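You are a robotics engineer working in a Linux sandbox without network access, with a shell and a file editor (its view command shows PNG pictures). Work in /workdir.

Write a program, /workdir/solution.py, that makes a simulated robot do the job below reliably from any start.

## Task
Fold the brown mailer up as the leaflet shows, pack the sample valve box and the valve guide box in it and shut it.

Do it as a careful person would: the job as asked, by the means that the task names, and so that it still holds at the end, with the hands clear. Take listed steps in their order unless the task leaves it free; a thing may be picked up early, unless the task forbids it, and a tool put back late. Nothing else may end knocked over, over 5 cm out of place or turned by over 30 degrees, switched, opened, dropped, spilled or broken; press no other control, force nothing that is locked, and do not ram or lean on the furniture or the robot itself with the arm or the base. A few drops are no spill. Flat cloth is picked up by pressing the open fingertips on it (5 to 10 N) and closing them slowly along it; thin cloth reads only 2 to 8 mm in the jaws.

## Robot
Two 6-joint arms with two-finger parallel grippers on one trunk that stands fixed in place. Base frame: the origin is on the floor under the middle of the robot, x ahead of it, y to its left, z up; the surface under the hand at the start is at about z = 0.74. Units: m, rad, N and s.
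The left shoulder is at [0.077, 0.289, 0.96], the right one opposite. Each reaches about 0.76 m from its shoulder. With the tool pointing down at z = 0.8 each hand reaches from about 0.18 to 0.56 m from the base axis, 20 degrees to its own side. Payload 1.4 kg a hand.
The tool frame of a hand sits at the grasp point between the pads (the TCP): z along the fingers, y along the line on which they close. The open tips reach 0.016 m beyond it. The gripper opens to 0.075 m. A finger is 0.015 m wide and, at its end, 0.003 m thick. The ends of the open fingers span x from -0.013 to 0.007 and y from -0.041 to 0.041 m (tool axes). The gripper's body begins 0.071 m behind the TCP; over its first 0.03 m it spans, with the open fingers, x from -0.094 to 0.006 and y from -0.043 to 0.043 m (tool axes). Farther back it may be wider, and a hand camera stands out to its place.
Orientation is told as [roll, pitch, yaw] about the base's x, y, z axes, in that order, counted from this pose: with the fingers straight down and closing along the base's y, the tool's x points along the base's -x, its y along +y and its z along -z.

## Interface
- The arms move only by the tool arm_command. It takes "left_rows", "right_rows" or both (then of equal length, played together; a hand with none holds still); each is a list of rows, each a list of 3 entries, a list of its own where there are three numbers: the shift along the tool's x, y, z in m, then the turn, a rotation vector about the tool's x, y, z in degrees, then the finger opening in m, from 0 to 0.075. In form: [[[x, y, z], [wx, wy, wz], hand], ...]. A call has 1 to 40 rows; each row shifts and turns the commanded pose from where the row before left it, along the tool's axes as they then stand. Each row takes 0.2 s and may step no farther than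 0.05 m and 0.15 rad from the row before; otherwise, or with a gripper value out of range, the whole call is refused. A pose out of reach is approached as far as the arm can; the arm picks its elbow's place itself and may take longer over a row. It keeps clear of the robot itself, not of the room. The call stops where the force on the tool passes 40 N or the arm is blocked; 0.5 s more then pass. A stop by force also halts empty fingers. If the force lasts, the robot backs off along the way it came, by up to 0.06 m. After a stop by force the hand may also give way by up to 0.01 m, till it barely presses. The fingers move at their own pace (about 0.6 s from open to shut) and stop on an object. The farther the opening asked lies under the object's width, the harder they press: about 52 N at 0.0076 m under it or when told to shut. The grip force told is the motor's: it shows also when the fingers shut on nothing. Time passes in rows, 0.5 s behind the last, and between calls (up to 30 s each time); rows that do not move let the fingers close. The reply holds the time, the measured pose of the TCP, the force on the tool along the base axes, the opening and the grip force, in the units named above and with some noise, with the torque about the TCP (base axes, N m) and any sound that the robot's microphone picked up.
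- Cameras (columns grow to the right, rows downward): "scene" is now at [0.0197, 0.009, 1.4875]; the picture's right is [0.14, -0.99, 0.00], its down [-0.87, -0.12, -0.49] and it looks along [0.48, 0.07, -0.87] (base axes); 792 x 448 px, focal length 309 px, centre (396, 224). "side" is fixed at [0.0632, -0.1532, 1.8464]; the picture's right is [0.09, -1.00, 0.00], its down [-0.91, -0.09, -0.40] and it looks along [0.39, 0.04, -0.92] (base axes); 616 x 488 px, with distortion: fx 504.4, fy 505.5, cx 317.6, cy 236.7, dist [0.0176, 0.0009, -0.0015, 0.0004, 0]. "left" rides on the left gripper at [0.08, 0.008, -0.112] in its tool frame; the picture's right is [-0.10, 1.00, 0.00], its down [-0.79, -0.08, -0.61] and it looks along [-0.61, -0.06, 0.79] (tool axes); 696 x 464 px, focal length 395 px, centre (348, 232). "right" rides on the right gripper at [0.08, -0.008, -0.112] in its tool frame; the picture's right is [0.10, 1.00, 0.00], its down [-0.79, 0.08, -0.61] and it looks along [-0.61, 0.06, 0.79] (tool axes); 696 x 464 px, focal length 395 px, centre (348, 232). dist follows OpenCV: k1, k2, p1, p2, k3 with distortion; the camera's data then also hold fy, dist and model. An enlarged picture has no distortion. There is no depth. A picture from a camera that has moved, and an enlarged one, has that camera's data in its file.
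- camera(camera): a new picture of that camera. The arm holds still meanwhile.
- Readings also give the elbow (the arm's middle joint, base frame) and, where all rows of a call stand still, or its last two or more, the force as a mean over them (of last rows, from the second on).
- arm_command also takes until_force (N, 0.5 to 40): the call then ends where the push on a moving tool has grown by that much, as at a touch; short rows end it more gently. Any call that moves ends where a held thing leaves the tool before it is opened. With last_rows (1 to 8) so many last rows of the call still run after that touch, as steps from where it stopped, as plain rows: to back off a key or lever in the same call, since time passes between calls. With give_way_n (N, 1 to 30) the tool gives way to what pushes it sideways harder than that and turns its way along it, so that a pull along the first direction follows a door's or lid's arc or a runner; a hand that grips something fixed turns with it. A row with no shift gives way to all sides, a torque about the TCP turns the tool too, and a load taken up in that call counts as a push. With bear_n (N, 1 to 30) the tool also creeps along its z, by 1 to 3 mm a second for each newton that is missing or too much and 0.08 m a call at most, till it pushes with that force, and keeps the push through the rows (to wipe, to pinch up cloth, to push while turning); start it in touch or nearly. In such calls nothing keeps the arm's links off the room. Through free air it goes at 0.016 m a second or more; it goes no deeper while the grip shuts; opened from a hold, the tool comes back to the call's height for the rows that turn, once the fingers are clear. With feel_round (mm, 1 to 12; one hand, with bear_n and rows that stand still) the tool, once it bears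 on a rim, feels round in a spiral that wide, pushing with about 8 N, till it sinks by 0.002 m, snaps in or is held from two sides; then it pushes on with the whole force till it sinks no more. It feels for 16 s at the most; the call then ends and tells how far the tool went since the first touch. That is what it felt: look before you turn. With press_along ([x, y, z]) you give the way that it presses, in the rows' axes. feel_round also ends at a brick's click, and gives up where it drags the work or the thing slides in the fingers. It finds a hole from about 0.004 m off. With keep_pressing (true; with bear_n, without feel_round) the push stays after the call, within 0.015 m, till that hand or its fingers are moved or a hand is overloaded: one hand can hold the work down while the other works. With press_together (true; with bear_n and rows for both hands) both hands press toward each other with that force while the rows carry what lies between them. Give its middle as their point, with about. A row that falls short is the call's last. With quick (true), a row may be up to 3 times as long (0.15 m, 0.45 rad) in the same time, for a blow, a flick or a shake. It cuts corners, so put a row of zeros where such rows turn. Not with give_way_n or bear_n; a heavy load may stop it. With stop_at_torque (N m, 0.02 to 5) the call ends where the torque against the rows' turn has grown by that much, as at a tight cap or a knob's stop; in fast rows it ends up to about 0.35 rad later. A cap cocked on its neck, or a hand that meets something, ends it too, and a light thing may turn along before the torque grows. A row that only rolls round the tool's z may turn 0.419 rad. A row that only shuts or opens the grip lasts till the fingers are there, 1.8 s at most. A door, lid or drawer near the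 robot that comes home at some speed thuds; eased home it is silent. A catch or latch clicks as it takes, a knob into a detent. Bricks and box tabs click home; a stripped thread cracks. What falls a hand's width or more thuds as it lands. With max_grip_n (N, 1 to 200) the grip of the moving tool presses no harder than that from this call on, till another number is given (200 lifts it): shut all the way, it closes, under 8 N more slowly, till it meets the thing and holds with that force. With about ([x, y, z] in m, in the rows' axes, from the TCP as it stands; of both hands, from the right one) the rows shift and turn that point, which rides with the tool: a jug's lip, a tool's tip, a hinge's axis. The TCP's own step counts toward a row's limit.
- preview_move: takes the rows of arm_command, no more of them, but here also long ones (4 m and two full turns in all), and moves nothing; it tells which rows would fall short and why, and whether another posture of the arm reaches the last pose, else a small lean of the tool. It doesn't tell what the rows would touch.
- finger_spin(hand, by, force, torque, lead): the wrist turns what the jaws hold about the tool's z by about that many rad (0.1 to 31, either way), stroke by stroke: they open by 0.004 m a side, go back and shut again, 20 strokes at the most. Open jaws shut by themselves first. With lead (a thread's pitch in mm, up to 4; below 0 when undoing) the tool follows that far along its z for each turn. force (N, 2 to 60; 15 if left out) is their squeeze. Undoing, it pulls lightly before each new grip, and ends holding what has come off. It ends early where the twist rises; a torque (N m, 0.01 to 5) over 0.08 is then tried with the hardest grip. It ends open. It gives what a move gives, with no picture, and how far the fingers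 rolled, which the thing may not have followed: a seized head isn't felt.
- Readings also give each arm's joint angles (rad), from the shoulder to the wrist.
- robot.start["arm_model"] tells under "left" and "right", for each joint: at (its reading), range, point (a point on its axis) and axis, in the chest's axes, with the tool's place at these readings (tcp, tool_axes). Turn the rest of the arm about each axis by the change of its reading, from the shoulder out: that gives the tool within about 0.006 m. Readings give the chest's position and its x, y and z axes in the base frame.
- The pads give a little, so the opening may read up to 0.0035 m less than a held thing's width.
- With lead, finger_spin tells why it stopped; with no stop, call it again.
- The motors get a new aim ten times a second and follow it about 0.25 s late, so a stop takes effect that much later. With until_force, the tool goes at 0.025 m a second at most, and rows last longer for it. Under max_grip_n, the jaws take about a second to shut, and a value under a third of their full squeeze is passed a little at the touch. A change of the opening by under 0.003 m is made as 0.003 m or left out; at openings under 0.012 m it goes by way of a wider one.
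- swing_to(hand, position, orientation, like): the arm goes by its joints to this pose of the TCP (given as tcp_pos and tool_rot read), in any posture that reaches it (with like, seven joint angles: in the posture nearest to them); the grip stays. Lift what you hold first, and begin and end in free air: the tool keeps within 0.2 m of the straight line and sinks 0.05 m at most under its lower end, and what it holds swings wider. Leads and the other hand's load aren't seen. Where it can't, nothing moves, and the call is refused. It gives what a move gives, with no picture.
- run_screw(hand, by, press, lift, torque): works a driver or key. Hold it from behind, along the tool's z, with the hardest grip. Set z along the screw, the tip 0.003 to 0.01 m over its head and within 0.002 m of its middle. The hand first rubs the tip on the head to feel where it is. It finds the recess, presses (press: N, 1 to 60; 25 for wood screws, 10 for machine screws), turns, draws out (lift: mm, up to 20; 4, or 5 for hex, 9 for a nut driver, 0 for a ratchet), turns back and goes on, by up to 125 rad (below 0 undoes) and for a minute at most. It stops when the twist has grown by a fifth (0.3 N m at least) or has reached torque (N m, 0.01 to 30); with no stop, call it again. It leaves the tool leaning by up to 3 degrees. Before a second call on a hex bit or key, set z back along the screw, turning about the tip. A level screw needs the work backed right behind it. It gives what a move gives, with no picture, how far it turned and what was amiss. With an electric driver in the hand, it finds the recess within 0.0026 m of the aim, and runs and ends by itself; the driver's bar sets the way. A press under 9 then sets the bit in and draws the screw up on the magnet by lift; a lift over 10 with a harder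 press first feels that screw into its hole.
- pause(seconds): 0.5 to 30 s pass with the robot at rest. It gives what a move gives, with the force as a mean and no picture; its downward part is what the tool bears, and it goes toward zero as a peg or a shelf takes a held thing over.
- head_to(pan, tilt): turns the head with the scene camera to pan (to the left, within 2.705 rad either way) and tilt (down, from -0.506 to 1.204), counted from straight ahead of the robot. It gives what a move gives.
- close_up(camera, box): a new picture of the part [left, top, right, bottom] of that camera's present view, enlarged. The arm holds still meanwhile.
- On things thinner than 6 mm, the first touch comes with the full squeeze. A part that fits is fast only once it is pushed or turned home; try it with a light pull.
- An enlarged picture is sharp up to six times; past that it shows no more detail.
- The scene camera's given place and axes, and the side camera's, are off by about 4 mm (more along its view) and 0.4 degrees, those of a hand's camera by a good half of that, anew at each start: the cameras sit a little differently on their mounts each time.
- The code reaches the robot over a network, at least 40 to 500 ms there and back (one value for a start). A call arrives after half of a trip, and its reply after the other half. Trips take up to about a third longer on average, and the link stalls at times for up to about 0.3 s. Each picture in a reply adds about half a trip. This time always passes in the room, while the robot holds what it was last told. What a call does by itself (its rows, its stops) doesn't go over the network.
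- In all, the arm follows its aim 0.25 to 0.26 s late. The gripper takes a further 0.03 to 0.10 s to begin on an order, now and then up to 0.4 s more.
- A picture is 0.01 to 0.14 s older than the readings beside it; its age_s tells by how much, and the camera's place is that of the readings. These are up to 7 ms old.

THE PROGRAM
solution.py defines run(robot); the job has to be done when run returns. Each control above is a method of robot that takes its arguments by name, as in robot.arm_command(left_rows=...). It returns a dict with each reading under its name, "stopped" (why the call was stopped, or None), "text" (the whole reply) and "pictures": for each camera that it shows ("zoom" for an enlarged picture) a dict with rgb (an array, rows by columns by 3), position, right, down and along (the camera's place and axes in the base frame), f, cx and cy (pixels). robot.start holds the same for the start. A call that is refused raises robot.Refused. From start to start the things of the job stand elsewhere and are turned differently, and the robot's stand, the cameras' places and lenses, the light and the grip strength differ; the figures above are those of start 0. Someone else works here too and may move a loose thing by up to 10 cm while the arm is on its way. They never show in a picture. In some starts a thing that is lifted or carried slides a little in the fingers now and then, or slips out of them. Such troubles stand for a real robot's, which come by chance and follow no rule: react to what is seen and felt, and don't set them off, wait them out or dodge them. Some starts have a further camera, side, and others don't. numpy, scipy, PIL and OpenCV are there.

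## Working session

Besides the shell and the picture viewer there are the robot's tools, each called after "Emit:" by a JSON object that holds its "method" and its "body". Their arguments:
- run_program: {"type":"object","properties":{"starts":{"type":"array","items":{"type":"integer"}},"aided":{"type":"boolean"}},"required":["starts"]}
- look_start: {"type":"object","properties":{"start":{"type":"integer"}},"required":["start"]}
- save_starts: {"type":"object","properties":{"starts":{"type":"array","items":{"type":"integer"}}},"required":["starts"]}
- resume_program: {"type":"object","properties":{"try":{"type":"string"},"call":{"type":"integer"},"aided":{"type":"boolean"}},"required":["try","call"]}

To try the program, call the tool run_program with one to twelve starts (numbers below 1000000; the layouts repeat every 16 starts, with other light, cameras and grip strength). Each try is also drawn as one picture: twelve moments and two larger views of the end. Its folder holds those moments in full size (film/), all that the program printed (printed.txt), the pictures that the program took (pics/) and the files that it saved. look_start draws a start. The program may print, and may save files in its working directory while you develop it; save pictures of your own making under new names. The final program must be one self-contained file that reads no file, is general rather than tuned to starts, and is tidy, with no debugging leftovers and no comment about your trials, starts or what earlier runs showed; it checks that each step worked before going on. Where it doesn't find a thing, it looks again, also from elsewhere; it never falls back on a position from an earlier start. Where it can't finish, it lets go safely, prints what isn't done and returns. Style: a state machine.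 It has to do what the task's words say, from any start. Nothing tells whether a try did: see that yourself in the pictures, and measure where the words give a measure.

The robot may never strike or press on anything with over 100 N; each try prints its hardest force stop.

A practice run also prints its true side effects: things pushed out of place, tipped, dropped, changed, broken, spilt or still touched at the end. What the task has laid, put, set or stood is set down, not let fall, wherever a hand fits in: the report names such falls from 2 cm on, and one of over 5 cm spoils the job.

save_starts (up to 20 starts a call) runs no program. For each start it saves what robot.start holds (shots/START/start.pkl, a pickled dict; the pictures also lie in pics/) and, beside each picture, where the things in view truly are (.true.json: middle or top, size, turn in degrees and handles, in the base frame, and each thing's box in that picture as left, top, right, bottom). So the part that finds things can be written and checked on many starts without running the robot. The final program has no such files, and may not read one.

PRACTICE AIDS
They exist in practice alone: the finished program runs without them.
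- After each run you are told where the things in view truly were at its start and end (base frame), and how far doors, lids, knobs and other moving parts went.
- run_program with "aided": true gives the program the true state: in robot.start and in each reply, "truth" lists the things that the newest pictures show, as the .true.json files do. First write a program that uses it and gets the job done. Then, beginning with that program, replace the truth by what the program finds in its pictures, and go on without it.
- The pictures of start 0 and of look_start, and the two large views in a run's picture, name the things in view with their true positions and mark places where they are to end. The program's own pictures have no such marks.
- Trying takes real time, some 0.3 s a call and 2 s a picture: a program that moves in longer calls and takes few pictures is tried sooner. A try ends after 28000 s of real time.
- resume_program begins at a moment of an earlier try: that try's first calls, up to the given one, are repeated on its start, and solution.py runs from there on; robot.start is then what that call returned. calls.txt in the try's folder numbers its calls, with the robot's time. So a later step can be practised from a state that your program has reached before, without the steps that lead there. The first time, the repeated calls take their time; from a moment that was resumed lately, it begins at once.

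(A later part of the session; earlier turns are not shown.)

View /tmp/a.png

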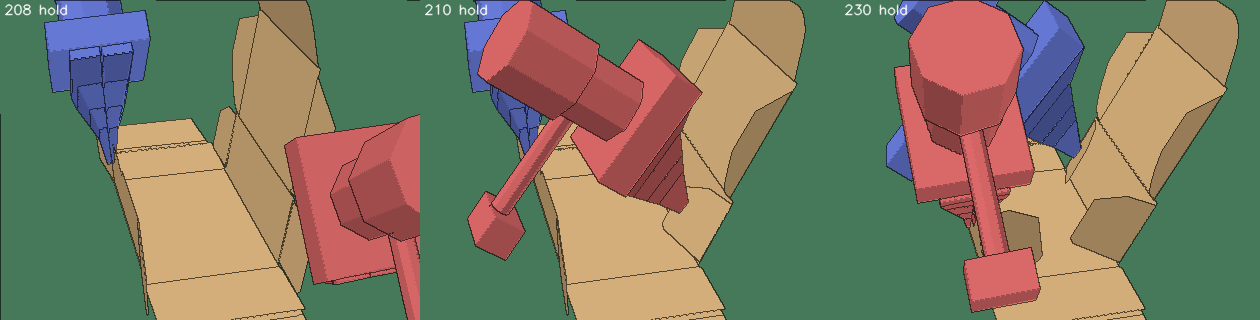

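```bash
cd /workdir; ls; wc -l *.py
```

```text
L.py
cal_all.pkl
core.py
dev.py
errors.pkl
exp.py
fake.py
geo.py
job.py
kin.py
last.sh
lib0.py
lv.py
mk.sh
mont.py
pics
reach.py
rect.py
runs
shots
solution.py
start0
t1.py
t10.py
t2.py
t3.py
t4.py
t5.py
t6.py
t7.py
t8.py
t9.py
tail.py
v.sh
vis.py
     8 L.py
   447 core.py
    62 dev.py
    11 exp.py
    71 fake.py
    81 geo.py
   330 job.py
    27 kin.py
   107 lib0.py
    25 lv.py
     9 mont.py
    16 reach.py
    17 rect.py
   970 solution.py
    14 t1.py
    17 t10.py
    12 t2.py
    29 t3.py
    39 t4.py
    17 t5.py
    14 t6.py
    17 t7.py
     7 t8.py
    11 t9.py
     5 tail.py
   115 vis.py
  2478 total
```

```bash
cd /workdir; cat core.py
```

```text
import itertools
from collections import namedtuple

import cv2
import numpy as np
from scipy.optimize import least_squares
from scipy.spatial.transform import Rotation

inv = np.linalg.inv
norm = np.linalg.norm
rad = np.radians

# ---------------------------------------------------------------- geometry


def unit(v):
    v = np.array(v, float)
    return v / norm(v)


def pose(p, R=np.eye(3)):
    T = np.eye(4)
    T[:3, :3], T[:3, 3] = R, p
    return T


def turn(v):
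    """Rotation matrix of a rotation vector."""
    return cv2.Rodrigues(np.array(v, float))[0]


def turn_of(R):
    return Rotation.from_matrix(R).as_rotvec()


def Rx(a):
    c, s = np.cos(a), np.sin(a)
    return np.array([[1, 0, 0], [0, c, -s], [0, s, c]])


def Ry(a):
    c, s = np.cos(a), np.sin(a)
    return np.array([[c, 0, s], [0, 1, 0], [-s, 0, c]])


def Rz(a):
    c, s = np.cos(a), np.sin(a)
    return np.array([[c, -s, 0], [s, c, 0], [0, 0, 1]])


def twist(x):
    return pose(x[:3], turn(x[3:]))


def twist_of(T):
    return np.r_[T[:3, 3], turn_of(T[:3, :3])]


def apply(T, X):
    return np.asarray(X) @ T[:3, :3].T + T[:3, 3]


def between(A, B, u):
    return pose(A[:3, 3] + (B[:3, 3] - A[:3, 3]) * u, A[:3, :3] @ turn(turn_of(A[:3, :3].T @ B[:3, :3]) * u))


def stride(A, B, length, angle):
    """How many steps of this length or angle lie between two poses."""
    step = twist_of(inv(A) @ B)
    return max(norm(step[:3]) / length, norm(step[3:]) / angle)


def on_table(x):
    return pose([x[0], x[1], TABLE], Rz(x[2]))


def flat_of(M):
    return np.array([M[0, 3], M[1, 3], np.arctan2(M[1, 0], M[0, 0])])


# ---------------------------------------------------------------- the arms

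TABLE = 0.74
SIDE = {'left': 1.0, 'right': -1.0}
DOWN = np.diag([-1.0, 1.0, -1.0])
LIMITS = np.array([[-2.583, -1.536, 0.035, -1.536, 0.035, -2.059], [3.019, 2.059, 3.054, 1.536, 3.107, 2.059]])
UPPER, FORE, FORE_BEND, WRIST = 0.264, np.hypot(0.245, 0.06), np.arctan2(0.06, 0.245), 0.074
HAND = np.array([0.044, 0.0, 0.1663])
TIP = 0.015
FLEX = np.array([0, 0.7, 1.8, 6.2, 4.7, 0]) / 1000      # rad for each N m of weight
PLAY = np.array([2.7, 0.8, 0.3, 0.6, 1.2, 0.7]) / 1000  # backlash, rad
LAG = np.array([4.3, 13.3, 9.0, 10.5, 9.5, 8.0]) / 1000  # how far friction holds a joint behind its aim
STIFF = np.array([75, 75, 75, 10, 10, 10])              # N m for each rad between a joint and its aim


def links(s, q):
    """Joint places, the two axes across the wrist, and the tool pose of the arm on side s."""
    R = Rz(-s * q[0])
    p0 = np.array([0.06, 0.3 * s, 0.96])
    p1 = p0 + R @ [0.02, 0, 0]
    R = R @ Ry(q[1])
    p2 = p1 + R @ [0, 0, UPPER]
    R = R @ Ry(q[2] - np.pi / 2)
    p3 = p2 + R @ [0.245, 0, 0.06]
    R = R @ Ry(q[3] - np.pi / 2)
    p4 = p3 - R[:, 2] * WRIST
    tool = R @ Rx(s * (q[4] - np.pi / 2)) @ Rz(s * q[5]) @ DOWN
    return [p0, p1, p2, p3, p4], R, pose(p4 + tool @ HAND, tool)


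def forward(s, q):
    return links(s, q)[2]


def inverse(s, T):
    """Joint angles for a tool pose; None where it is too far."""
    W = T[:3, 3] - T[:3, :3] @ HAND - [0.06, 0.3 * s, 0.96]
    heading = np.arctan2(W[1], W[0])
    R = Rz(-heading) @ T[:3, :3] @ DOWN
    a, b, c = np.arctan2(R[0, 2], R[2, 2]), -np.arcsin(np.clip(R[1, 2], -1, 1)), np.arctan2(R[1, 0], R[1, 1])
    r, z = np.hypot(W[0], W[1]) - 0.02 + WRIST * np.sin(a), W[2] + WRIST * np.cos(a)
    cos = (r * r + z * z - UPPER ** 2 - FORE ** 2) / (2 * UPPER * FORE)
    if abs(cos) > 1:
        return None
    bend = np.arccos(cos)
    q2 = np.arctan2(r, z) - np.arctan2(FORE * np.sin(bend), UPPER + FORE * cos)
    q3 = bend + FORE_BEND
    return np.array([-s * heading, q2, q3, (a - q2 - q3) % (2 * np.pi) - np.pi, np.pi / 2 + s * b, s * c])


def slack(q):
    return -1.0 if q is None else min((q - LIMITS[0]).min(), (LIMITS[1] - q).min())


def sag(s, q):
    """How far the arm's weight bends each joint beyond its motor."""
    p, R, T = links(s, q)
    centres = np.array([(p[1] + p[2]) / 2, (p[2] + p[3]) / 2, (p[3] + p[4]) / 2, p[4] + T[:3, 2] * 0.02,
                        p[4] + T[:3, :3] @ [0.005, 0, 0.075]])
    weights = np.array([1.3, 1.0, 0.45, 0.4, 0.7]) * 9.81
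    torque = np.zeros(6)
    for j, axis in zip(range(1, 5), (R[:, 1], R[:, 1], R[:, 1], s * R[:, 0])):
        lever = weights[j - 1:] @ (centres[j - 1:] - p[j])
        torque[j] = lever[0] * axis[1] - lever[1] * axis[0]
    return FLEX * torque


def yielding(s, q, wrench):
    """How far beyond q the motors must aim for the tool to push with this force and torque."""
    p, R, T = links(s, q)
    axes = np.array([[0, 0, -s], R[:, 1], R[:, 1], R[:, 1], s * R[:, 0], -s * T[:3, 2]])
    return np.sum(axes * (np.cross(T[:3, 3] - np.array(p + p[-1:]), wrench[:3]) + wrench[3:]), axis=1) / STIFF


def told_pose(reply, name):
    return pose(reply[name + '_tcp_pos'], Rotation.from_euler('xyz', reply[name + '_tool_rot']).as_matrix() @ DOWN)


class Stuck(Exception):
    """A step cannot be done."""


# A place on a hand's way: tool pose, opening, the force it exerts, and the spot (x, y) of the fingertip that does.
Go = namedtuple('Go', 'pose grip force spot', defaults=(None, (0, 0, 0), (0, 0)))


class Arm:
    """One arm: its errors (joint offsets, stand, camera mount), what it was told and where it is."""
    SPREAD = np.array([0.035] * 6 + [0.01, 0.006, 0.005, 0.008, 0.012, 0.001] + [0.002] * 3 + [0.004] * 3)

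    def __init__(self, name, reply):
        self.name, self.s = name, SIDE[name]
        self.errors = np.zeros(18)
        self.way = np.zeros(6)
        self.read(reply)
        self.lose(reply)
        self.grip = min(0.075, self.width)
        right, down, along = [-0.0974 * self.s, 0.9952, 0], [-0.7871, -0.077 * self.s, -0.612], [-0.6091, -0.0597 * self.s, 0.7908]
        self.mount = pose([0.0795, 0.0077 * self.s, -0.1129], Rotation.from_matrix(np.column_stack([right, down, along])).as_matrix())

    def read(self, reply):
        self.q = inverse(self.s, told_pose(reply, self.name))
        self.force = np.array(reply[self.name + '_wrist_force'])
        self.width = reply[self.name + '_grip_width']

    def lose(self, reply):
        """The commanded pose is no longer known: take the measured one for it."""
        self.told, self.aim, self.lost = told_pose(reply, self.name), self.q.copy(), True
        self.lead, self.wrench = np.zeros(6), np.zeros(6)

    def home(self):
        """A pose beside the work, out of the head camera's view of it."""
        return pose([0.27, 0.50 * self.s, 0.98], Rz(0.7 * self.s) @ DOWN)

    def stand(self, e):
        foot = np.array([0.06, 0.3 * self.s, 0.96])
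        R = turn(e[9:12])
        return pose(foot + e[6:9] - R @ foot, R)

    def tool_at(self, q, way, e=None):
        e = self.errors if e is None else e
        return self.stand(e) @ forward(self.s, q + e[:6] + sag(self.s, q) - PLAY * way)

    def camera_at(self, q, way, e=None):
        e = self.errors if e is None else e
        return self.tool_at(q, way, e) @ self.mount @ twist(e[12:])

    def tool(self):
        """Where the tool truly is."""
        return self.tool_at(self.q, self.way)

    def goal(self):
        """Where the tool was last sent."""
        return self.tool_at(self.aim, np.zeros(6))

    def joints_for(self, T):
        q = inverse(self.s, inv(self.stand(self.errors)) @ T)
        if q is None:
            return None
        q = q - self.errors[:6]
        return q - sag(self.s, q)

    def order(self, q, grip, wrench):
        """The pose to command for joint angles q, aimed ahead by what friction and the push take."""
        step = q - self.aim
        self.way = np.clip(self.way + step / 0.004, -1, 1)
        self.lead = np.clip(self.lead + 3 * step, -LAG, LAG) if abs(step).max() > 1e-6 else self.lead
        self.aim, self.wrench = q, wrench
        q = q + self.lead + PLAY * self.way + yielding(self.s, q, wrench)
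        return forward(self.s, np.clip(q, LIMITS[0] + 0.012, LIMITS[1] - 0.012)), grip

    def rows(self, T, grip, parts):
        """Rows that lead the commanded pose to T."""
        rows = []
        for left in range(parts, 0, -1):
            U = between(self.told, T, 1 / left)
            step = twist_of(inv(self.told) @ U)
            self.told, self.grip = U, self.grip + (grip - self.grip) / left
            rows.append([step[:3].tolist(), np.degrees(step[3:]).tolist(), float(np.clip(self.grip, 0, 0.075))])
        return rows


# Balls round the hand, in tool axes: centre, radius, and which finger carries it.
BALLS = np.array([[0, 0, 6, 11, 1], [0, 0, 6, 11, -1], [-12, 3, -17, 22, 1], [-12, -3, -17, 22, -1],
                  [-28, 8, -45, 36, 1], [-28, -8, -45, 36, -1], [-18, 22, -77, 34, 0], [-18, -22, -77, 34, 0],
                  [-70, 22, -75, 36, 0], [-70, -22, -75, 36, 0], [-44, 0, -120, 34, 0], [-44, 0, -166, 44, 0],
                  [40, 0, -125, 16, 0], [90, 0, -120, 28, 0]]) / [1000, 1000, 1000, 1000, 1]
STAND = [(pose([0, 0, 0.885]), [0.17, 0.44, 0.03]), (pose([-0.05, 0, 1.2]), [0.1, 0.08, 0.45])]
LEAFLET = (pose([0.68, -0.48, 0.9], Rz(-0.22)), [0.15, 0.36, 0.25])
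BENCH = (pose([0.6, 0, TABLE - 0.1]), [0.6, 1.0, 0.1])


def balls(arm, q, grip):
    """Centres and radii of balls that cover the hand and the forearm."""
    p, R, T = links(arm.s, q + arm.errors[:6])
    hand = apply(T, BALLS[:, :3] + np.outer(BALLS[:, 4], [0, grip / 2, 0]))
    motor = [p[4] + R[:, 0] * 0.066, (p[3] + p[4]) / 2 + R[:, 0] * 0.055]
    fore = [p[3] + (p[2] - p[3]) * u for u in (0, 0.25, 0.5, 0.75, 1)]
    return apply(arm.stand(arm.errors), np.vstack([hand, motor, fore])), np.r_[BALLS[:, 3], 0.042, 0.038, [0.05] * 5]


def gap(centres, radii, blocks):
    """The least distance between balls and blocks (pose, half size)."""
    return min((norm(np.maximum(abs((centres - T[:3, 3]) @ T[:3, :3]) - half, 0), axis=1) - radii).min() for T, half in blocks)


def aimed(point, z, y, touch=(0, 0)):
    """The tool pose with fingers along z, closing along y, whose tip has its spot touch (x, y) at point."""
    z = unit(z)
    x = unit(np.cross(y, z))
    R = np.column_stack([x, np.cross(z, x), z])
    return pose(np.asarray(point) - R @ [touch[0], touch[1], TIP], R)


def leaning(degrees, towards):
    """The direction that is turned from straight down by so much towards a level direction."""
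    return np.r_[unit(towards[:2]) * np.sin(rad(degrees)), -np.cos(rad(degrees))]


def raised(T, by):
    return pose([0, 0, by]) @ T


def backed(T, by):
    return T @ pose([0, 0, -by])


class Rig:
    """Both arms, and ways through free air."""

    def __init__(self, robot):
        self.robot = robot
        self.arms = {name: Arm(name, robot.start) for name in SIDE}
        self.left, self.right = self.arms['left'], self.arms['right']
        self.reply = robot.start
        self.leaflet = LEAFLET

    def other(self, arm):
        return self.right if arm is self.left else self.left

    def obstacles(self):
        return []

    def take(self, reply):
        for arm in self.arms.values():
            arm.read(reply)
        self.reply = reply
        return reply

    def follow(self, paths, rest=0, **options):
        """paths: for each arm equally many (joint angles, opening, wrench), one for each row."""
        rows = {a: [] for a in paths}
        for marks in zip(*(p + p[-1:] * rest for p in paths.values())):
            orders = {a: a.order(*mark) for a, mark in zip(paths, marks)}
            parts = 1 + int(max(stride(a.told, T, 0.045, 0.14) for a, (T, _) in orders.items()))
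            for a, (T, grip) in orders.items():
                rows[a] += a.rows(T, grip, parts)
        for k in range(0, len(next(iter(rows.values()))), 40):
            reply = self.take(self.robot.arm_command(**{a.name + '_rows': r[k:k + 40] for a, r in rows.items()}, **options))
            trouble = reply['stopped'] or next((v for k, v in reply.items() if 'out of reach' in k), None)
            if trouble:
                for arm in rows:
                    arm.lose(reply)
                raise Stuck('a move was cut short: %s' % trouble)

    def move(self, plans, speed=0.1, rest=0, **options):
        """plans: for each arm a list of poses or Go; the lists are played together, leg by leg, each at its speed."""
        at = {a: (a.goal(), a.grip, a.wrench) for a in plans}
        paths = {a: [] for a in plans}
        for k in range(max(len(p) for p in plans.values())):
            to = {}
            for a, p in plans.items():
                go = p[min(k, len(p) - 1)]
                go = go if isinstance(go, Go) else Go(go)
                torque = np.cross(go.pose[:3, :3] @ [*go.spot, TIP], go.force)
                to[a] = (go.pose, at[a][1] if go.grip is None else go.grip, np.r_[go.force, torque])
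            v = speed[min(k, len(speed) - 1)] if isinstance(speed, list) else speed
            count = 1 + int(max(max(stride(at[a][0], to[a][0], 0.2 * v, min(0.11, 1.2 * v)), norm(to[a][2] - at[a][2]) / 6) for a in plans))
            for a in plans:
                for u in np.arange(1, count + 1) / count:
                    q = a.joints_for(between(at[a][0], to[a][0], u))
                    if slack(q) < 0.015:
                        raise Stuck('the %s arm does not reach' % a.name)
                    paths[a].append((q, *(was + (now - was) * u for was, now in zip(at[a][1:], to[a][1:]))))
            at = to
        self.follow(paths, rest, **options)

    def settle(self, arms, within=0.0012, tries=3):
        """Nudge free arms until they are where they were sent."""
        for _ in range(tries):
            astray = [a for a in arms if stride(a.tool(), a.goal(), within, 12 * within) > 1]
            if not astray:
                break
            for a in astray:
                miss = a.aim + PLAY * a.way - a.q
                big = abs(miss) > 0.0015
                same = np.sign(miss) == np.sign(a.lead)
                more = np.clip(a.lead + miss, -2.5 * LAG, 2.5 * LAG)
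                a.lead = np.where(big, np.where(same, more, 0.9 * LAG * np.sign(miss)), a.lead)
                a.way = np.where(big, np.clip(a.way + miss / 0.004, -1, 1), a.way)
            self.follow({a: [(a.aim, a.grip, a.wrench)] for a in astray})

    def room(self, arm, q, grip, blocks, others):
        """How much room the arm has at these joint angles."""
        centres, radii = balls(arm, q, grip)
        apart = (norm(centres[:, None] - others[0], axis=2) - radii[:, None] - others[1]).min()
        return min(gap(centres, radii, blocks), apart - 0.01, gap(centres[:-1], radii[:-1], STAND))

    def way_to(self, arm, T, grip, load=0.0):
        """Joint angles, row by row, on a clear way to T; None if there is none."""
        end = arm.joints_for(T)
        if slack(end) < 0.02:
            return None
        other = self.other(arm)
        others, blocks = balls(other, other.q, other.width), [BENCH, self.leaflet] + self.obstacles()
        blocks = [(B, np.array(half) + [0, 0, load]) for B, half in blocks]
        wide = max(grip, arm.grip)
        needs = [min(0.02, self.room(arm, q, wide, blocks, others) - 0.002) for q in (arm.aim, end)]
        ends = arm.goal()[:3, 3], T[:3, 3]

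        def leg(a, b):
            count = int(np.ceil(max(abs(b - a).max() / 0.1, 1)))
            while True:
                path = [a + (b - a) * u for u in np.linspace(0, 1, count + 1)]
                tools = [forward(arm.s, q) for q in path]
                steps = np.array([twist_of(inv(A) @ B) for A, B in zip(tools, tools[1:])])
                if norm(steps[:, :3], axis=1).max() < 0.03 and norm(steps[:, 3:], axis=1).max() < 0.105:
                    break
                count += 1 + count // 4
            for q, tool in zip(path[1:], tools[1:]):
                need = min(n + 0.2 * max(0, norm(tool[:3, 3] - p) - 0.04) for n, p in zip(needs, ends))
                if self.room(arm, q, wide, blocks, others) < min(0.02, need):
                    return None
            return path[1:]

        def escapes(U):
            near = [raised(U, 0.07), backed(U, 0.08), raised(U, 0.15), raised(backed(U, 0.08), 0.08)]
            near += [pose(Rz(a) @ [0.06, 0, 0.04]) @ U for a in np.arange(4) * np.pi / 2]
            return [q for q in map(arm.joints_for, near) if slack(q) > 0.02]

        # Two trees of clear legs grow from the ends until one can be joined to the other.
        trees, chance = [[[arm.aim]], [[end]]], np.random.default_rng(0)
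        tries = [escapes(arm.goal()), escapes(T)]
        direct = leg(arm.aim, end)
        for count in range(0 if direct else 600):
            k = count % 2
            if tries[k]:
                branch, q = trees[k][0], tries[k].pop(0)
            else:
                branch = trees[k][chance.integers(len(trees[k]))]
                pull = arm.joints_for(arm.home()) - branch[-1]
                q = branch[-1] + pull * chance.uniform(0, 1) ** 3 + chance.normal(0, chance.uniform(0.04, 0.3), 6)
            twig = slack(q) > 0.02 and leg(branch[-1], q)
            if twig:
                trees[k].append(branch + twig)
                for facing in sorted(trees[1 - k], key=lambda b: norm(b[-1] - q))[:2]:
                    out, back = (trees[k][-1], facing) if k == 0 else (facing, trees[k][-1])
                    bridge = leg(out[-1], back[-1])
                    if bridge:
                        return out[1:] + bridge + back[-2::-1]
        return direct

    def travel(self, arm, T, grip=None, load=0.0):
        """Go to T through free air; load is how far a held thing hangs under the fingers."""
        grip = arm.grip if grip is None else grip
        path = self.way_to(arm, T, grip, load)
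        if path is None:
            raise Stuck('the %s arm finds no clear way' % arm.name)
        self.follow({arm: [(q, grip, np.zeros(6)) for q in path]})
        if arm.lost:
            self.retell(arm)

    def retell(self, arm):
        """Tell the robot the arm's pose afresh, so that rows count from a known place."""
        told = forward(arm.s, arm.aim)
        rot = Rotation.from_matrix(told[:3, :3] @ DOWN).as_euler('xyz')
        self.take(self.robot.swing_to(hand=arm.name, position=told[:3, 3].tolist(), orientation=rot.tolist(),
                                      like=[*arm.aim[:2], 0.0, *arm.aim[2:]]))
        arm.told, arm.lead, arm.lost = told, np.zeros(6), False

    def go_home(self, *arms):
        for arm in arms or (self.left, self.right):
            if norm(twist_of(inv(arm.goal()) @ arm.home())) > 0.05:
                self.travel(arm, arm.home())

    def picture(self, name):
        return self.robot.camera(camera=name)['pictures'][name]
```

```bash
cd /workdir; cat job.py
```

```text
# ---------------------------------------------------------------- the job

X, Y, UP = np.eye(3)
SIZES = {'sample valve box': np.array([0.125, 0.036, 0.034]), 'valve guide box': np.array([0.070, 0.042, 0.020])}
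PARKS = {'sample valve box': (0.53, 0.44), 'valve guide box': (0.39, -0.47)}
CREASE = 1.1  # N m that it takes to fold a metre of crease
LID = ('L', 'T', 'lW', 'rW')
LID_LEFT = on_table([0.35, 0.02, 0.0])
LID_AWAY = on_table([0.38, 0.0, -np.pi / 2])


def steps(a, b, by):
    return np.linspace(a, b, int(np.ceil(abs(b - a) / by)) + 1)


class Hands(Rig):
    """What the hands can do to the mailer and the two boxes."""

    def __init__(self, robot):
        super().__init__(robot)
        self.M = None
        self.angles = {}
        self.boxes = {}

    def panels(self, M, names):
        """Blocks round some panels of the mailer at M."""
        blocks, places = [], frames(self.angles)
        for name in names:
            outline = np.array(PANELS[name][3]) / 1000
            low, high = outline.min(0), outline.max(0)
            blocks.append((M @ places[name] @ pose([*(low + high) / 2, 0.0015]), [*(high - low) / 2, 0.002]))
        return blocks

    def obstacles(self):
        return [(T, SIZES[name] / 2) for name, T in self.boxes.items()] + ([] if self.M is None else self.panels(self.M, PANELS))

    def at(self, point, z, y, touch=(0, 0)):
        """A tool pose from a fingertip place in the mailer's axes, in mm."""
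        return self.M @ aimed(np.array(point) / 1000, z, y, np.array(touch) / 1000)

    def pause(self, seconds):
        self.take(self.robot.pause(seconds=seconds))

    def press(self, spots, force, spot=(0, 0)):
        """Set hovering fingertips down gently at their poses and bear on them."""
        self.move({a: [raised(T, 0.007)] for a, T in spots.items()})
        self.settle(list(spots), 0.002)
        self.move({a: [raised(T, -0.002), Go(T, None, -force * UP, spot)] for a, T in spots.items()}, 0.022)

    def pin(self, arm, point, z, y, opening=0.07, force=20):
        """Hold the card down with both fingertips."""
        T = max((self.at(point, z, np.multiply(y, flip)) for flip in (1, -1)),
                key=lambda T: self.ease(arm, [T, raised(T, 0.09)], opening))
        self.travel(arm, raised(T, 0.09), opening)
        self.press({arm: T}, force)

    def unpin(self, arm):
        self.move({arm: [arm.goal(), raised(arm.goal(), 0.09)]})

    def stroke(self, arm, points):
        """Poses that lead the shut fingertips over points, as many of them as are in easy reach."""
        best = (0, 0, [])
        blocks = STAND + [self.leaflet] + [(T, SIZES[name] / 2) for name, T in self.boxes.items()]
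        for lean, roll in ((3, 0), (3, 1), (3, -1), (18, 1), (18, -1), (32, 1), (32, -1)):
            way = []
            for p in points:
                away = unit((p - [0.06, 0.3 * arm.s, 0]) * [1, 1, 0])
                T = aimed(p, leaning(lean, away), np.cross(UP, away)) @ pose([0, 0, 0], Rz(roll * np.pi / 2))
                joints = [arm.joints_for(raised(T, h)) for h in (0, 0.05)]
                if min(map(slack, joints)) < 0.08 or min(gap(*balls(arm, q, 0), blocks) for q in joints) < 0.005:
                    break
                way.append(T)
            best = max(best, (len(way), -lean, way), key=lambda b: b[:2])
        return best[2]

    def slide_blank(self, goal):
        """Catch the flat blank between two fingertips in opposite nooks and slide it towards goal, as far as one stroke gets."""
        start, end = flat_of(self.M), flat_of(goal)
        end[2] = start[2] + (end[2] - start[2] + np.pi) % (2 * np.pi) - np.pi
        places = [on_table(start + (end - start) * u) for u in np.linspace(0, 1, 13)]
        best = (0, None)
        for one, two in (((145, -62), (-145, 62)), ((145, 62), (-145, -62)), ((87, 228), (-145, -62)), ((-87, 228), (145, -62))):
            for nooks in ((one, two), (two, one)):
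                ways = [self.stroke(a, [apply(M, [x / 1000, y / 1000, 0.001]) for M in places])
                        for a, (x, y) in zip((self.left, self.right), nooks)]
                count = 0
                for A, B in zip(*ways):
                    (a, ra), (b, rb) = balls(self.left, self.left.joints_for(A), 0), balls(self.right, self.right.joints_for(B), 0)
                    if (norm(a[:, None] - b, axis=2) - ra[:, None] - rb).min() < 0.03:
                        break
                    count += 1
                best = max(best, (count, [w[:count] for w in ways], nooks), key=lambda b: b[0])
        if best[0] < 3:
            raise Stuck('the hands do not reach the blank')
        count, ways, nooks = best
        plans, landings, ends = {}, {}, {}
        for arm, way, facing, nook in zip((self.left, self.right), ways, ways[::-1], nooks):
            outward = np.r_[np.sign(nook), 0] * 0.009
            landings[arm] = pose(places[0][:3, :3] @ outward) @ way[0]
            ends[arm] = pose(places[count - 1][:3, :3] @ outward) @ way[-1]
            plans[arm] = [Go(T, None, 4 * unit((U - T)[:3, 3]) - 4 * UP) for T, U in zip(way, facing)]
            self.travel(arm, raised(landings[arm], 0.04), 0.0)
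        self.press(landings, 4)
        self.move(plans, [0.02, 0.06], rest=2)
        self.move({a: [T, raised(T, 0.05)] for a, T in ends.items()}, [0.03, 0.1])
        self.M = places[count - 1]

    def wall_grasp(self, x, lean, flip, upright=84):
        """A tool pose, in the mailer's axes, that has the front wall's top between the fingertips."""
        return frames({'F': upright})['F'] @ aimed([x, -0.101, 0.0015], [np.sin(rad(lean)), np.cos(rad(lean)), 0], UP * flip)

    def pinch(self, arm, T, force=0):
        self.travel(arm, raised(T, 0.045), 0.04)
        self.move({arm: [T]})
        self.settle([arm], 0.002)
        self.move({arm: [Go(T, 0.0)]}, rest=5, max_grip_n=25)
        if force:
            self.move({arm: [Go(T, None, -force * UP)]})

    def let_go(self, arm):
        T = arm.goal()
        self.move({arm: [T, Go(T, 0.04)]}, rest=2, max_grip_n=200)
        self.move({arm: [raised(T, 0.045)]})

    def hold_front(self, arm):
        """Hold the mailer down by its upright front wall, from the arm's own side."""
        self.pinch(arm, self.M @ self.wall_grasp(-0.05 * arm.s, 42 * arm.s, arm.s, 86), 12)

    def turn_tray(self, goal):
        """Take the mailer by its upright front wall and slide it to goal."""
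        start, end = flat_of(self.M), flat_of(goal)
        places = [on_table(start + (end - start) * u) for u in np.linspace(0, 1, 9)]
        options = []
        for arm, x, lean, flip in itertools.product(self.arms.values(), (-0.06, -0.03, 0.03, 0.06), (0, 15, -15, 30, -30), (1, -1)):
            way = [M @ self.wall_grasp(x, lean, flip, 80) for M in places]
            ease = self.ease(arm, way + [raised(way[0], 0.045), raised(way[-1], 0.045)], 0.04)
            if ease > 0:
                room = min(gap(*(b[10:] for b in balls(arm, arm.joints_for(T), 0)), self.panels(M, LID)) for M, T in zip(places, way))
                options.append((min(ease, 8 * room), arm, way))
        if not options:
            raise Stuck('no hand can turn the mailer')
        _, arm, way = max(options, key=lambda o: o[0])
        self.go_home(self.other(arm))
        self.pinch(arm, way[0])
        self.move({arm: [raised(T, 0.001) for T in way]}, 0.08, rest=2)
        self.M = goal
        self.let_go(arm)

    def ease(self, arm, poses, grip=0.0):
        """How easily the arm takes these poses: under zero, it cannot."""
        joints = [arm.joints_for(T) for T in poses]
        spare = min(map(slack, joints))
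        if spare < 0.02:
            return -1.0
        return min(spare - 0.02, 5 * min(gap(*balls(arm, q, grip), STAND + [self.leaflet]) for q in joints))

    def crease(self, hinges, out, length, roll=38, weight=22, squeeze=11):
        """Break a flat flap's crease: one fingertip stands behind the hinge, the other grips the edge and the hand rolls."""
        out = np.array([*out, 0.0])
        wide, tight = min(75, length + 14), length + 6

        def poses(hinge, flip):
            def hand(degrees, height, width):
                z, y = leaning(degrees, out), leaning(degrees + 90, out)
                return self.at([*hinge, 3 + height] - 6 * out, z, y * flip, (0, -flip * width / 2))
            return (hand(-4, 40, wide), hand(-4, 0, wide), hand(-4, 0, tight), hand(roll, 0, tight - 2), hand(roll, 0, 75),
                    backed(hand(roll, 30, 75), 0.02))

        arm, (above, down, shut, rolled, end, away), flip = max(
            ((a, poses(h, f), f) for a in self.arms.values() for h in hinges for f in (1, -1)), key=lambda option: self.ease(*option[:2], 0.075))
        push = -weight * UP, (0, -flip * tight / 2000)
        self.go_home(self.other(arm))
        self.travel(arm, above, wide / 1000)
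        self.press({arm: down}, weight, push[1])
        self.move({arm: [Go(shut, (tight - 6) / 1000, *push)]}, rest=4, max_grip_n=squeeze)
        self.move({arm: [Go(rolled, None, *push)]}, 0.09, rest=4)
        self.move({arm: [Go(end, 0.075, *push)]}, rest=2, max_grip_n=200)
        self.move({arm: [end, away]})

    def behind(self, panel, angles, point, z, y, force, opening=0.0, spot=(0, 0)):
        """The fingertip pushing on the outer face of a panel, at a point given as on the flat blank."""
        F = frames({**self.angles, **angles})[panel]
        p = apply(F, [point[0] / 1000, point[1] / 1000, -0.002])
        p[2] = max(p[2], 0.002)
        return Go(self.M @ aimed(p, z, y, spot), opening, self.M[:3, :3] @ F[:3, 2] * force, spot)

    def wedge(self, arm, T, out):
        """Slide the fingertips along the bench under a flap's raised edge, to T."""
        before = pose(self.M[:3, :3] @ out * 0.035) @ T
        self.travel(arm, raised(before, 0.04), 0.0)
        self.press({arm: before}, 2)
        self.move({arm: [Go(T, None, -2 * UP)]}, 0.05)

    def raise_wall(self, arm, wall, x, arc, hold=12):
        """Push the front or back wall up and well beyond upright; arc lists (degrees, mm from the hinge)."""
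        out = Y if wall == 'B' else -Y
        arc = [(a, np.interp(a, *zip(*arc))) for a in np.unique(np.r_[steps(arc[0][0], arc[-1][0], 10), [a for a, r in arc]])]
        way = max(([self.behind(wall, {wall: a}, (x, out[1] * (56.5 + r)), leaning(52, -out), out * flip, CREASE * 180 / r * min(1, a / 15))
                    for a, r in arc] for flip in (1, -1)), key=lambda w: self.ease(arm, [go.pose for go in w]))
        self.wedge(arm, way[0].pose, out)
        self.move({arm: way})
        self.pause(hold)
        self.move({arm: [backed(way[-1].pose, 0.13)]})
        self.angles[wall] = 87

    def fold_ear(self, arm, wall, hold=11):
        """Push an ear on the arm's side round its upright hinge, well beyond square; low down, so that its wall stays put."""
        side, back, ear = -arm.s, (1 if wall == 'B' else -1), arm.name[0] + wall + 'E'
        way = []
        for a in steps(-8, 165, 15):
            heading = np.clip(a - 10, -5, 85) if wall == 'B' else np.interp(a, (60, 150), (10, -8))
            point = side * np.interp(a, (50, 110), (134, 129)), back * np.interp(a, (0, 40, 100), (73, 76, 90))
            towards = -side * np.cos(rad(heading)) * X + np.sin(rad(heading)) * Y
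            way.append(self.behind(ear, {ear: a}, point, leaning(52, towards), np.cross(UP, towards), CREASE * 57 / 40 * (a > 0)))
        ready = pose(self.M[:3, :3] @ Y * back * 0.012) @ way[0].pose
        self.travel(arm, pose(self.M[:3, :3] @ [side * 0.04, 0, 0.02]) @ ready, 0.0)
        self.move({arm: [ready]}, 0.07)
        self.settle([arm], 0.002)
        self.move({arm: way})
        self.pause(hold)
        self.move({arm: [go.pose for go in way[:5:-2]] + [raised(backed(way[6].pose, 0.04), 0.03)]})
        self.angles[ear] = 90

    def grasp_of(self, arm, B, size):
        """The most upright pose in which the arm can take the box at B across its width."""
        along, across = B[:3, 0], B[:3, 1]
        best = (np.inf, None)
        for pitch in (0, 15, -15, 30, -30, 45, -45):
            for tilt in (0, 12, -12, 24, -24):
                for flip in (1, -1):
                    R = turn(along * rad(tilt)) @ turn(across * rad(pitch))
                    point = B[:3, 3] + UP * (max(0.008, size[2] - 0.024) - size[2] / 2 + 0.02 * abs(np.sin(rad(tilt))))
                    T = aimed(point, R @ -UP, R @ across * flip)
                    joints = [arm.joints_for(U) for U in (T, backed(T, 0.06))]
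                    spare = min(map(slack, joints))
                    if spare > 0.04 and min(gap(*balls(arm, q, 0.075), STAND + [self.leaflet]) for q in joints) > 0.005:
                        cost = abs(pitch) / 30 + abs(tilt) / 8 - min(spare, 0.7) - 0.3 * flip * T[0, 0] * -flip
                        if cost < best[0]:
                            best = (cost, T)
        return best[1]

    def pick(self, arm, name):
        """Take a box; returns its pose in the tool's axes."""
        B, size = self.boxes[name], SIZES[name]
        T = self.grasp_of(arm, B, size)
        if T is None:
            raise Stuck('the %s is out of reach' % name)
        self.travel(arm, backed(T, 0.06), 0.075)
        self.move({arm: [T]})
        self.settle([arm], 0.002)
        self.move({arm: [Go(T, 0.0)]}, rest=7, max_grip_n=12)
        held = inv(arm.tool()) @ B
        del self.boxes[name]
        self.move({arm: [raised(backed(T, 0.05), 0.03)]})
        return held

    def park(self, arm, name):
        held, size = self.pick(arm, name), SIZES[name]
        spots = [pose([*PARKS[name], TABLE + size[2] / 2], Rz(a)) for a in np.arange(0, 2 * np.pi, np.pi / 8)]
        B = max(spots, key=lambda B: min(min(slack(arm.joints_for(raised(B @ inv(held), h))) for h in (0, 0.07)), 0.25)
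                - 0.1 * (B @ inv(held))[0, 0])
        T = B @ inv(held)
        self.travel(arm, raised(T, 0.07), load=0.03)
        self.move({arm: [raised(T, 0.01), raised(T, -0.002)]}, [0.08, 0.02])
        self.move({arm: [Go(raised(T, -0.002), 0.075)]}, rest=3, max_grip_n=200)
        self.move({arm: [backed(T, 0.07)]})
        self.boxes[name] = B

    def viewpoints(self, arm, count):
        """Hand camera poses round the flat blank that differ much in all joints."""
        chance, found = np.random.default_rng(1), []
        other = self.other(arm)
        others, blocks = balls(other, other.q, other.width), [BENCH, self.leaflet] + self.obstacles()
        for _ in range(1500):
            z = leaning(chance.uniform(0, 60), Rz(chance.uniform(0, 7)) @ X)
            R = aimed([0, 0, 0], z, Rz(chance.uniform(0, 7)) @ X)[:3, :3]
            target = apply(self.M, [0, 0.03, 0]) + [*chance.uniform(-0.04, 0.04, 2), 0]
            T = pose(target - R @ (arm.mount[:3, 3] + unit([-0.4, 0, 0.9]) * chance.uniform(0.26, 0.32)), R)
            q = arm.joints_for(T)
            if slack(q) > 0.1 and (R @ unit([-0.4, 0, 0.9]))[2] < -0.6 and self.room(arm, q, 0.075, blocks, others) > 0.03:
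                found.append((q, T))
        chosen = found[:1]
        while len(chosen) < min(count, len(found)):
            chosen.append(max(found, key=lambda f: min(norm((f[0] - c[0]) * [2, 2, 1.5, 1, 1, 0.5]) for c in chosen)))
        return [T for q, T in sorted(chosen, key=lambda c: c[0][5])]

    def learn_arm(self, arm, count):
        """Find the arm's errors from hand camera pictures of the flat blank."""
        views = []
        for T in self.viewpoints(arm, count):
            if self.way_to(arm, T, 0.075) is None:
                continue
            self.travel(arm, T, 0.075)
            self.pause(0.5)
            c = self.picture(arm.name)
            guess = inv(arm.camera_at(arm.q, arm.way)) @ self.M
            seen, weight, points, _ = fit_flat(c, guess) if len(views) < 3 else fit_flat(c, guess, (0.01, 0.03), (20, 12, 6, 4, 4))
            if points > 60:
                views.append((arm.q.copy(), arm.way.copy(), seen, weight))
                fit = calibrate(arm, views, self.M, 0.0003)
        self.go_home(arm)
        return len(views), fit.cost

    def head_view(self, centre, half):
        """An enlarged head camera picture round a point."""
        c = self.head
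        Xc = apply(inv(campose(c)), centre)
        (u, v), (h, w) = pix(c, Xc), c['shape']
        du = c['f'] * half / Xc[2]
        box = [max(0, u - du), max(0, v - du * 0.8), min(w, u + du), min(h, v + du * 0.8)]
        return self.robot.close_up(camera='scene', box=[int(b) for b in box])['pictures']['zoom']

    def survey(self):
        self.go_home(*sorted(self.arms.values(), key=lambda a: -abs(a.goal()[1, 3])))
        self.take(self.robot.head_to(pan=0.0, tilt=1.08))
        c = self.picture('scene')
        self.head = {**{k: v for k, v in c.items() if k != 'rgb'}, 'shape': c['rgb'].shape[:2]}
        M, _ = find_blank([c])
        seen = fit_flat(c, inv(campose(c)) @ M, (0.01, 0.02), (8, 6, 4, 3))[0]
        self.M = on_table(flat_of(campose(c) @ seen))
        c = self.head_view(apply(self.M, [0, 0.06, 0]), 0.33)
        seen = fit_flat(c, seen, (0.005, 0.008), (10, 6, 4, 3))[0]
        self.M = on_table(flat_of(campose(c) @ seen))
        self.eye = self.M @ inv(seen)

    def see_flat(self):
        c = self.head_view(apply(self.M, [0, 0.06, 0]), 0.33)
        seen = fit_flat(c, inv(self.eye) @ self.M, (0.02, 0.05), (30, 20, 10, 6, 4, 3))[0]
        self.M = on_table(flat_of(self.eye @ seen))
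        self.eye = self.M @ inv(seen)
```

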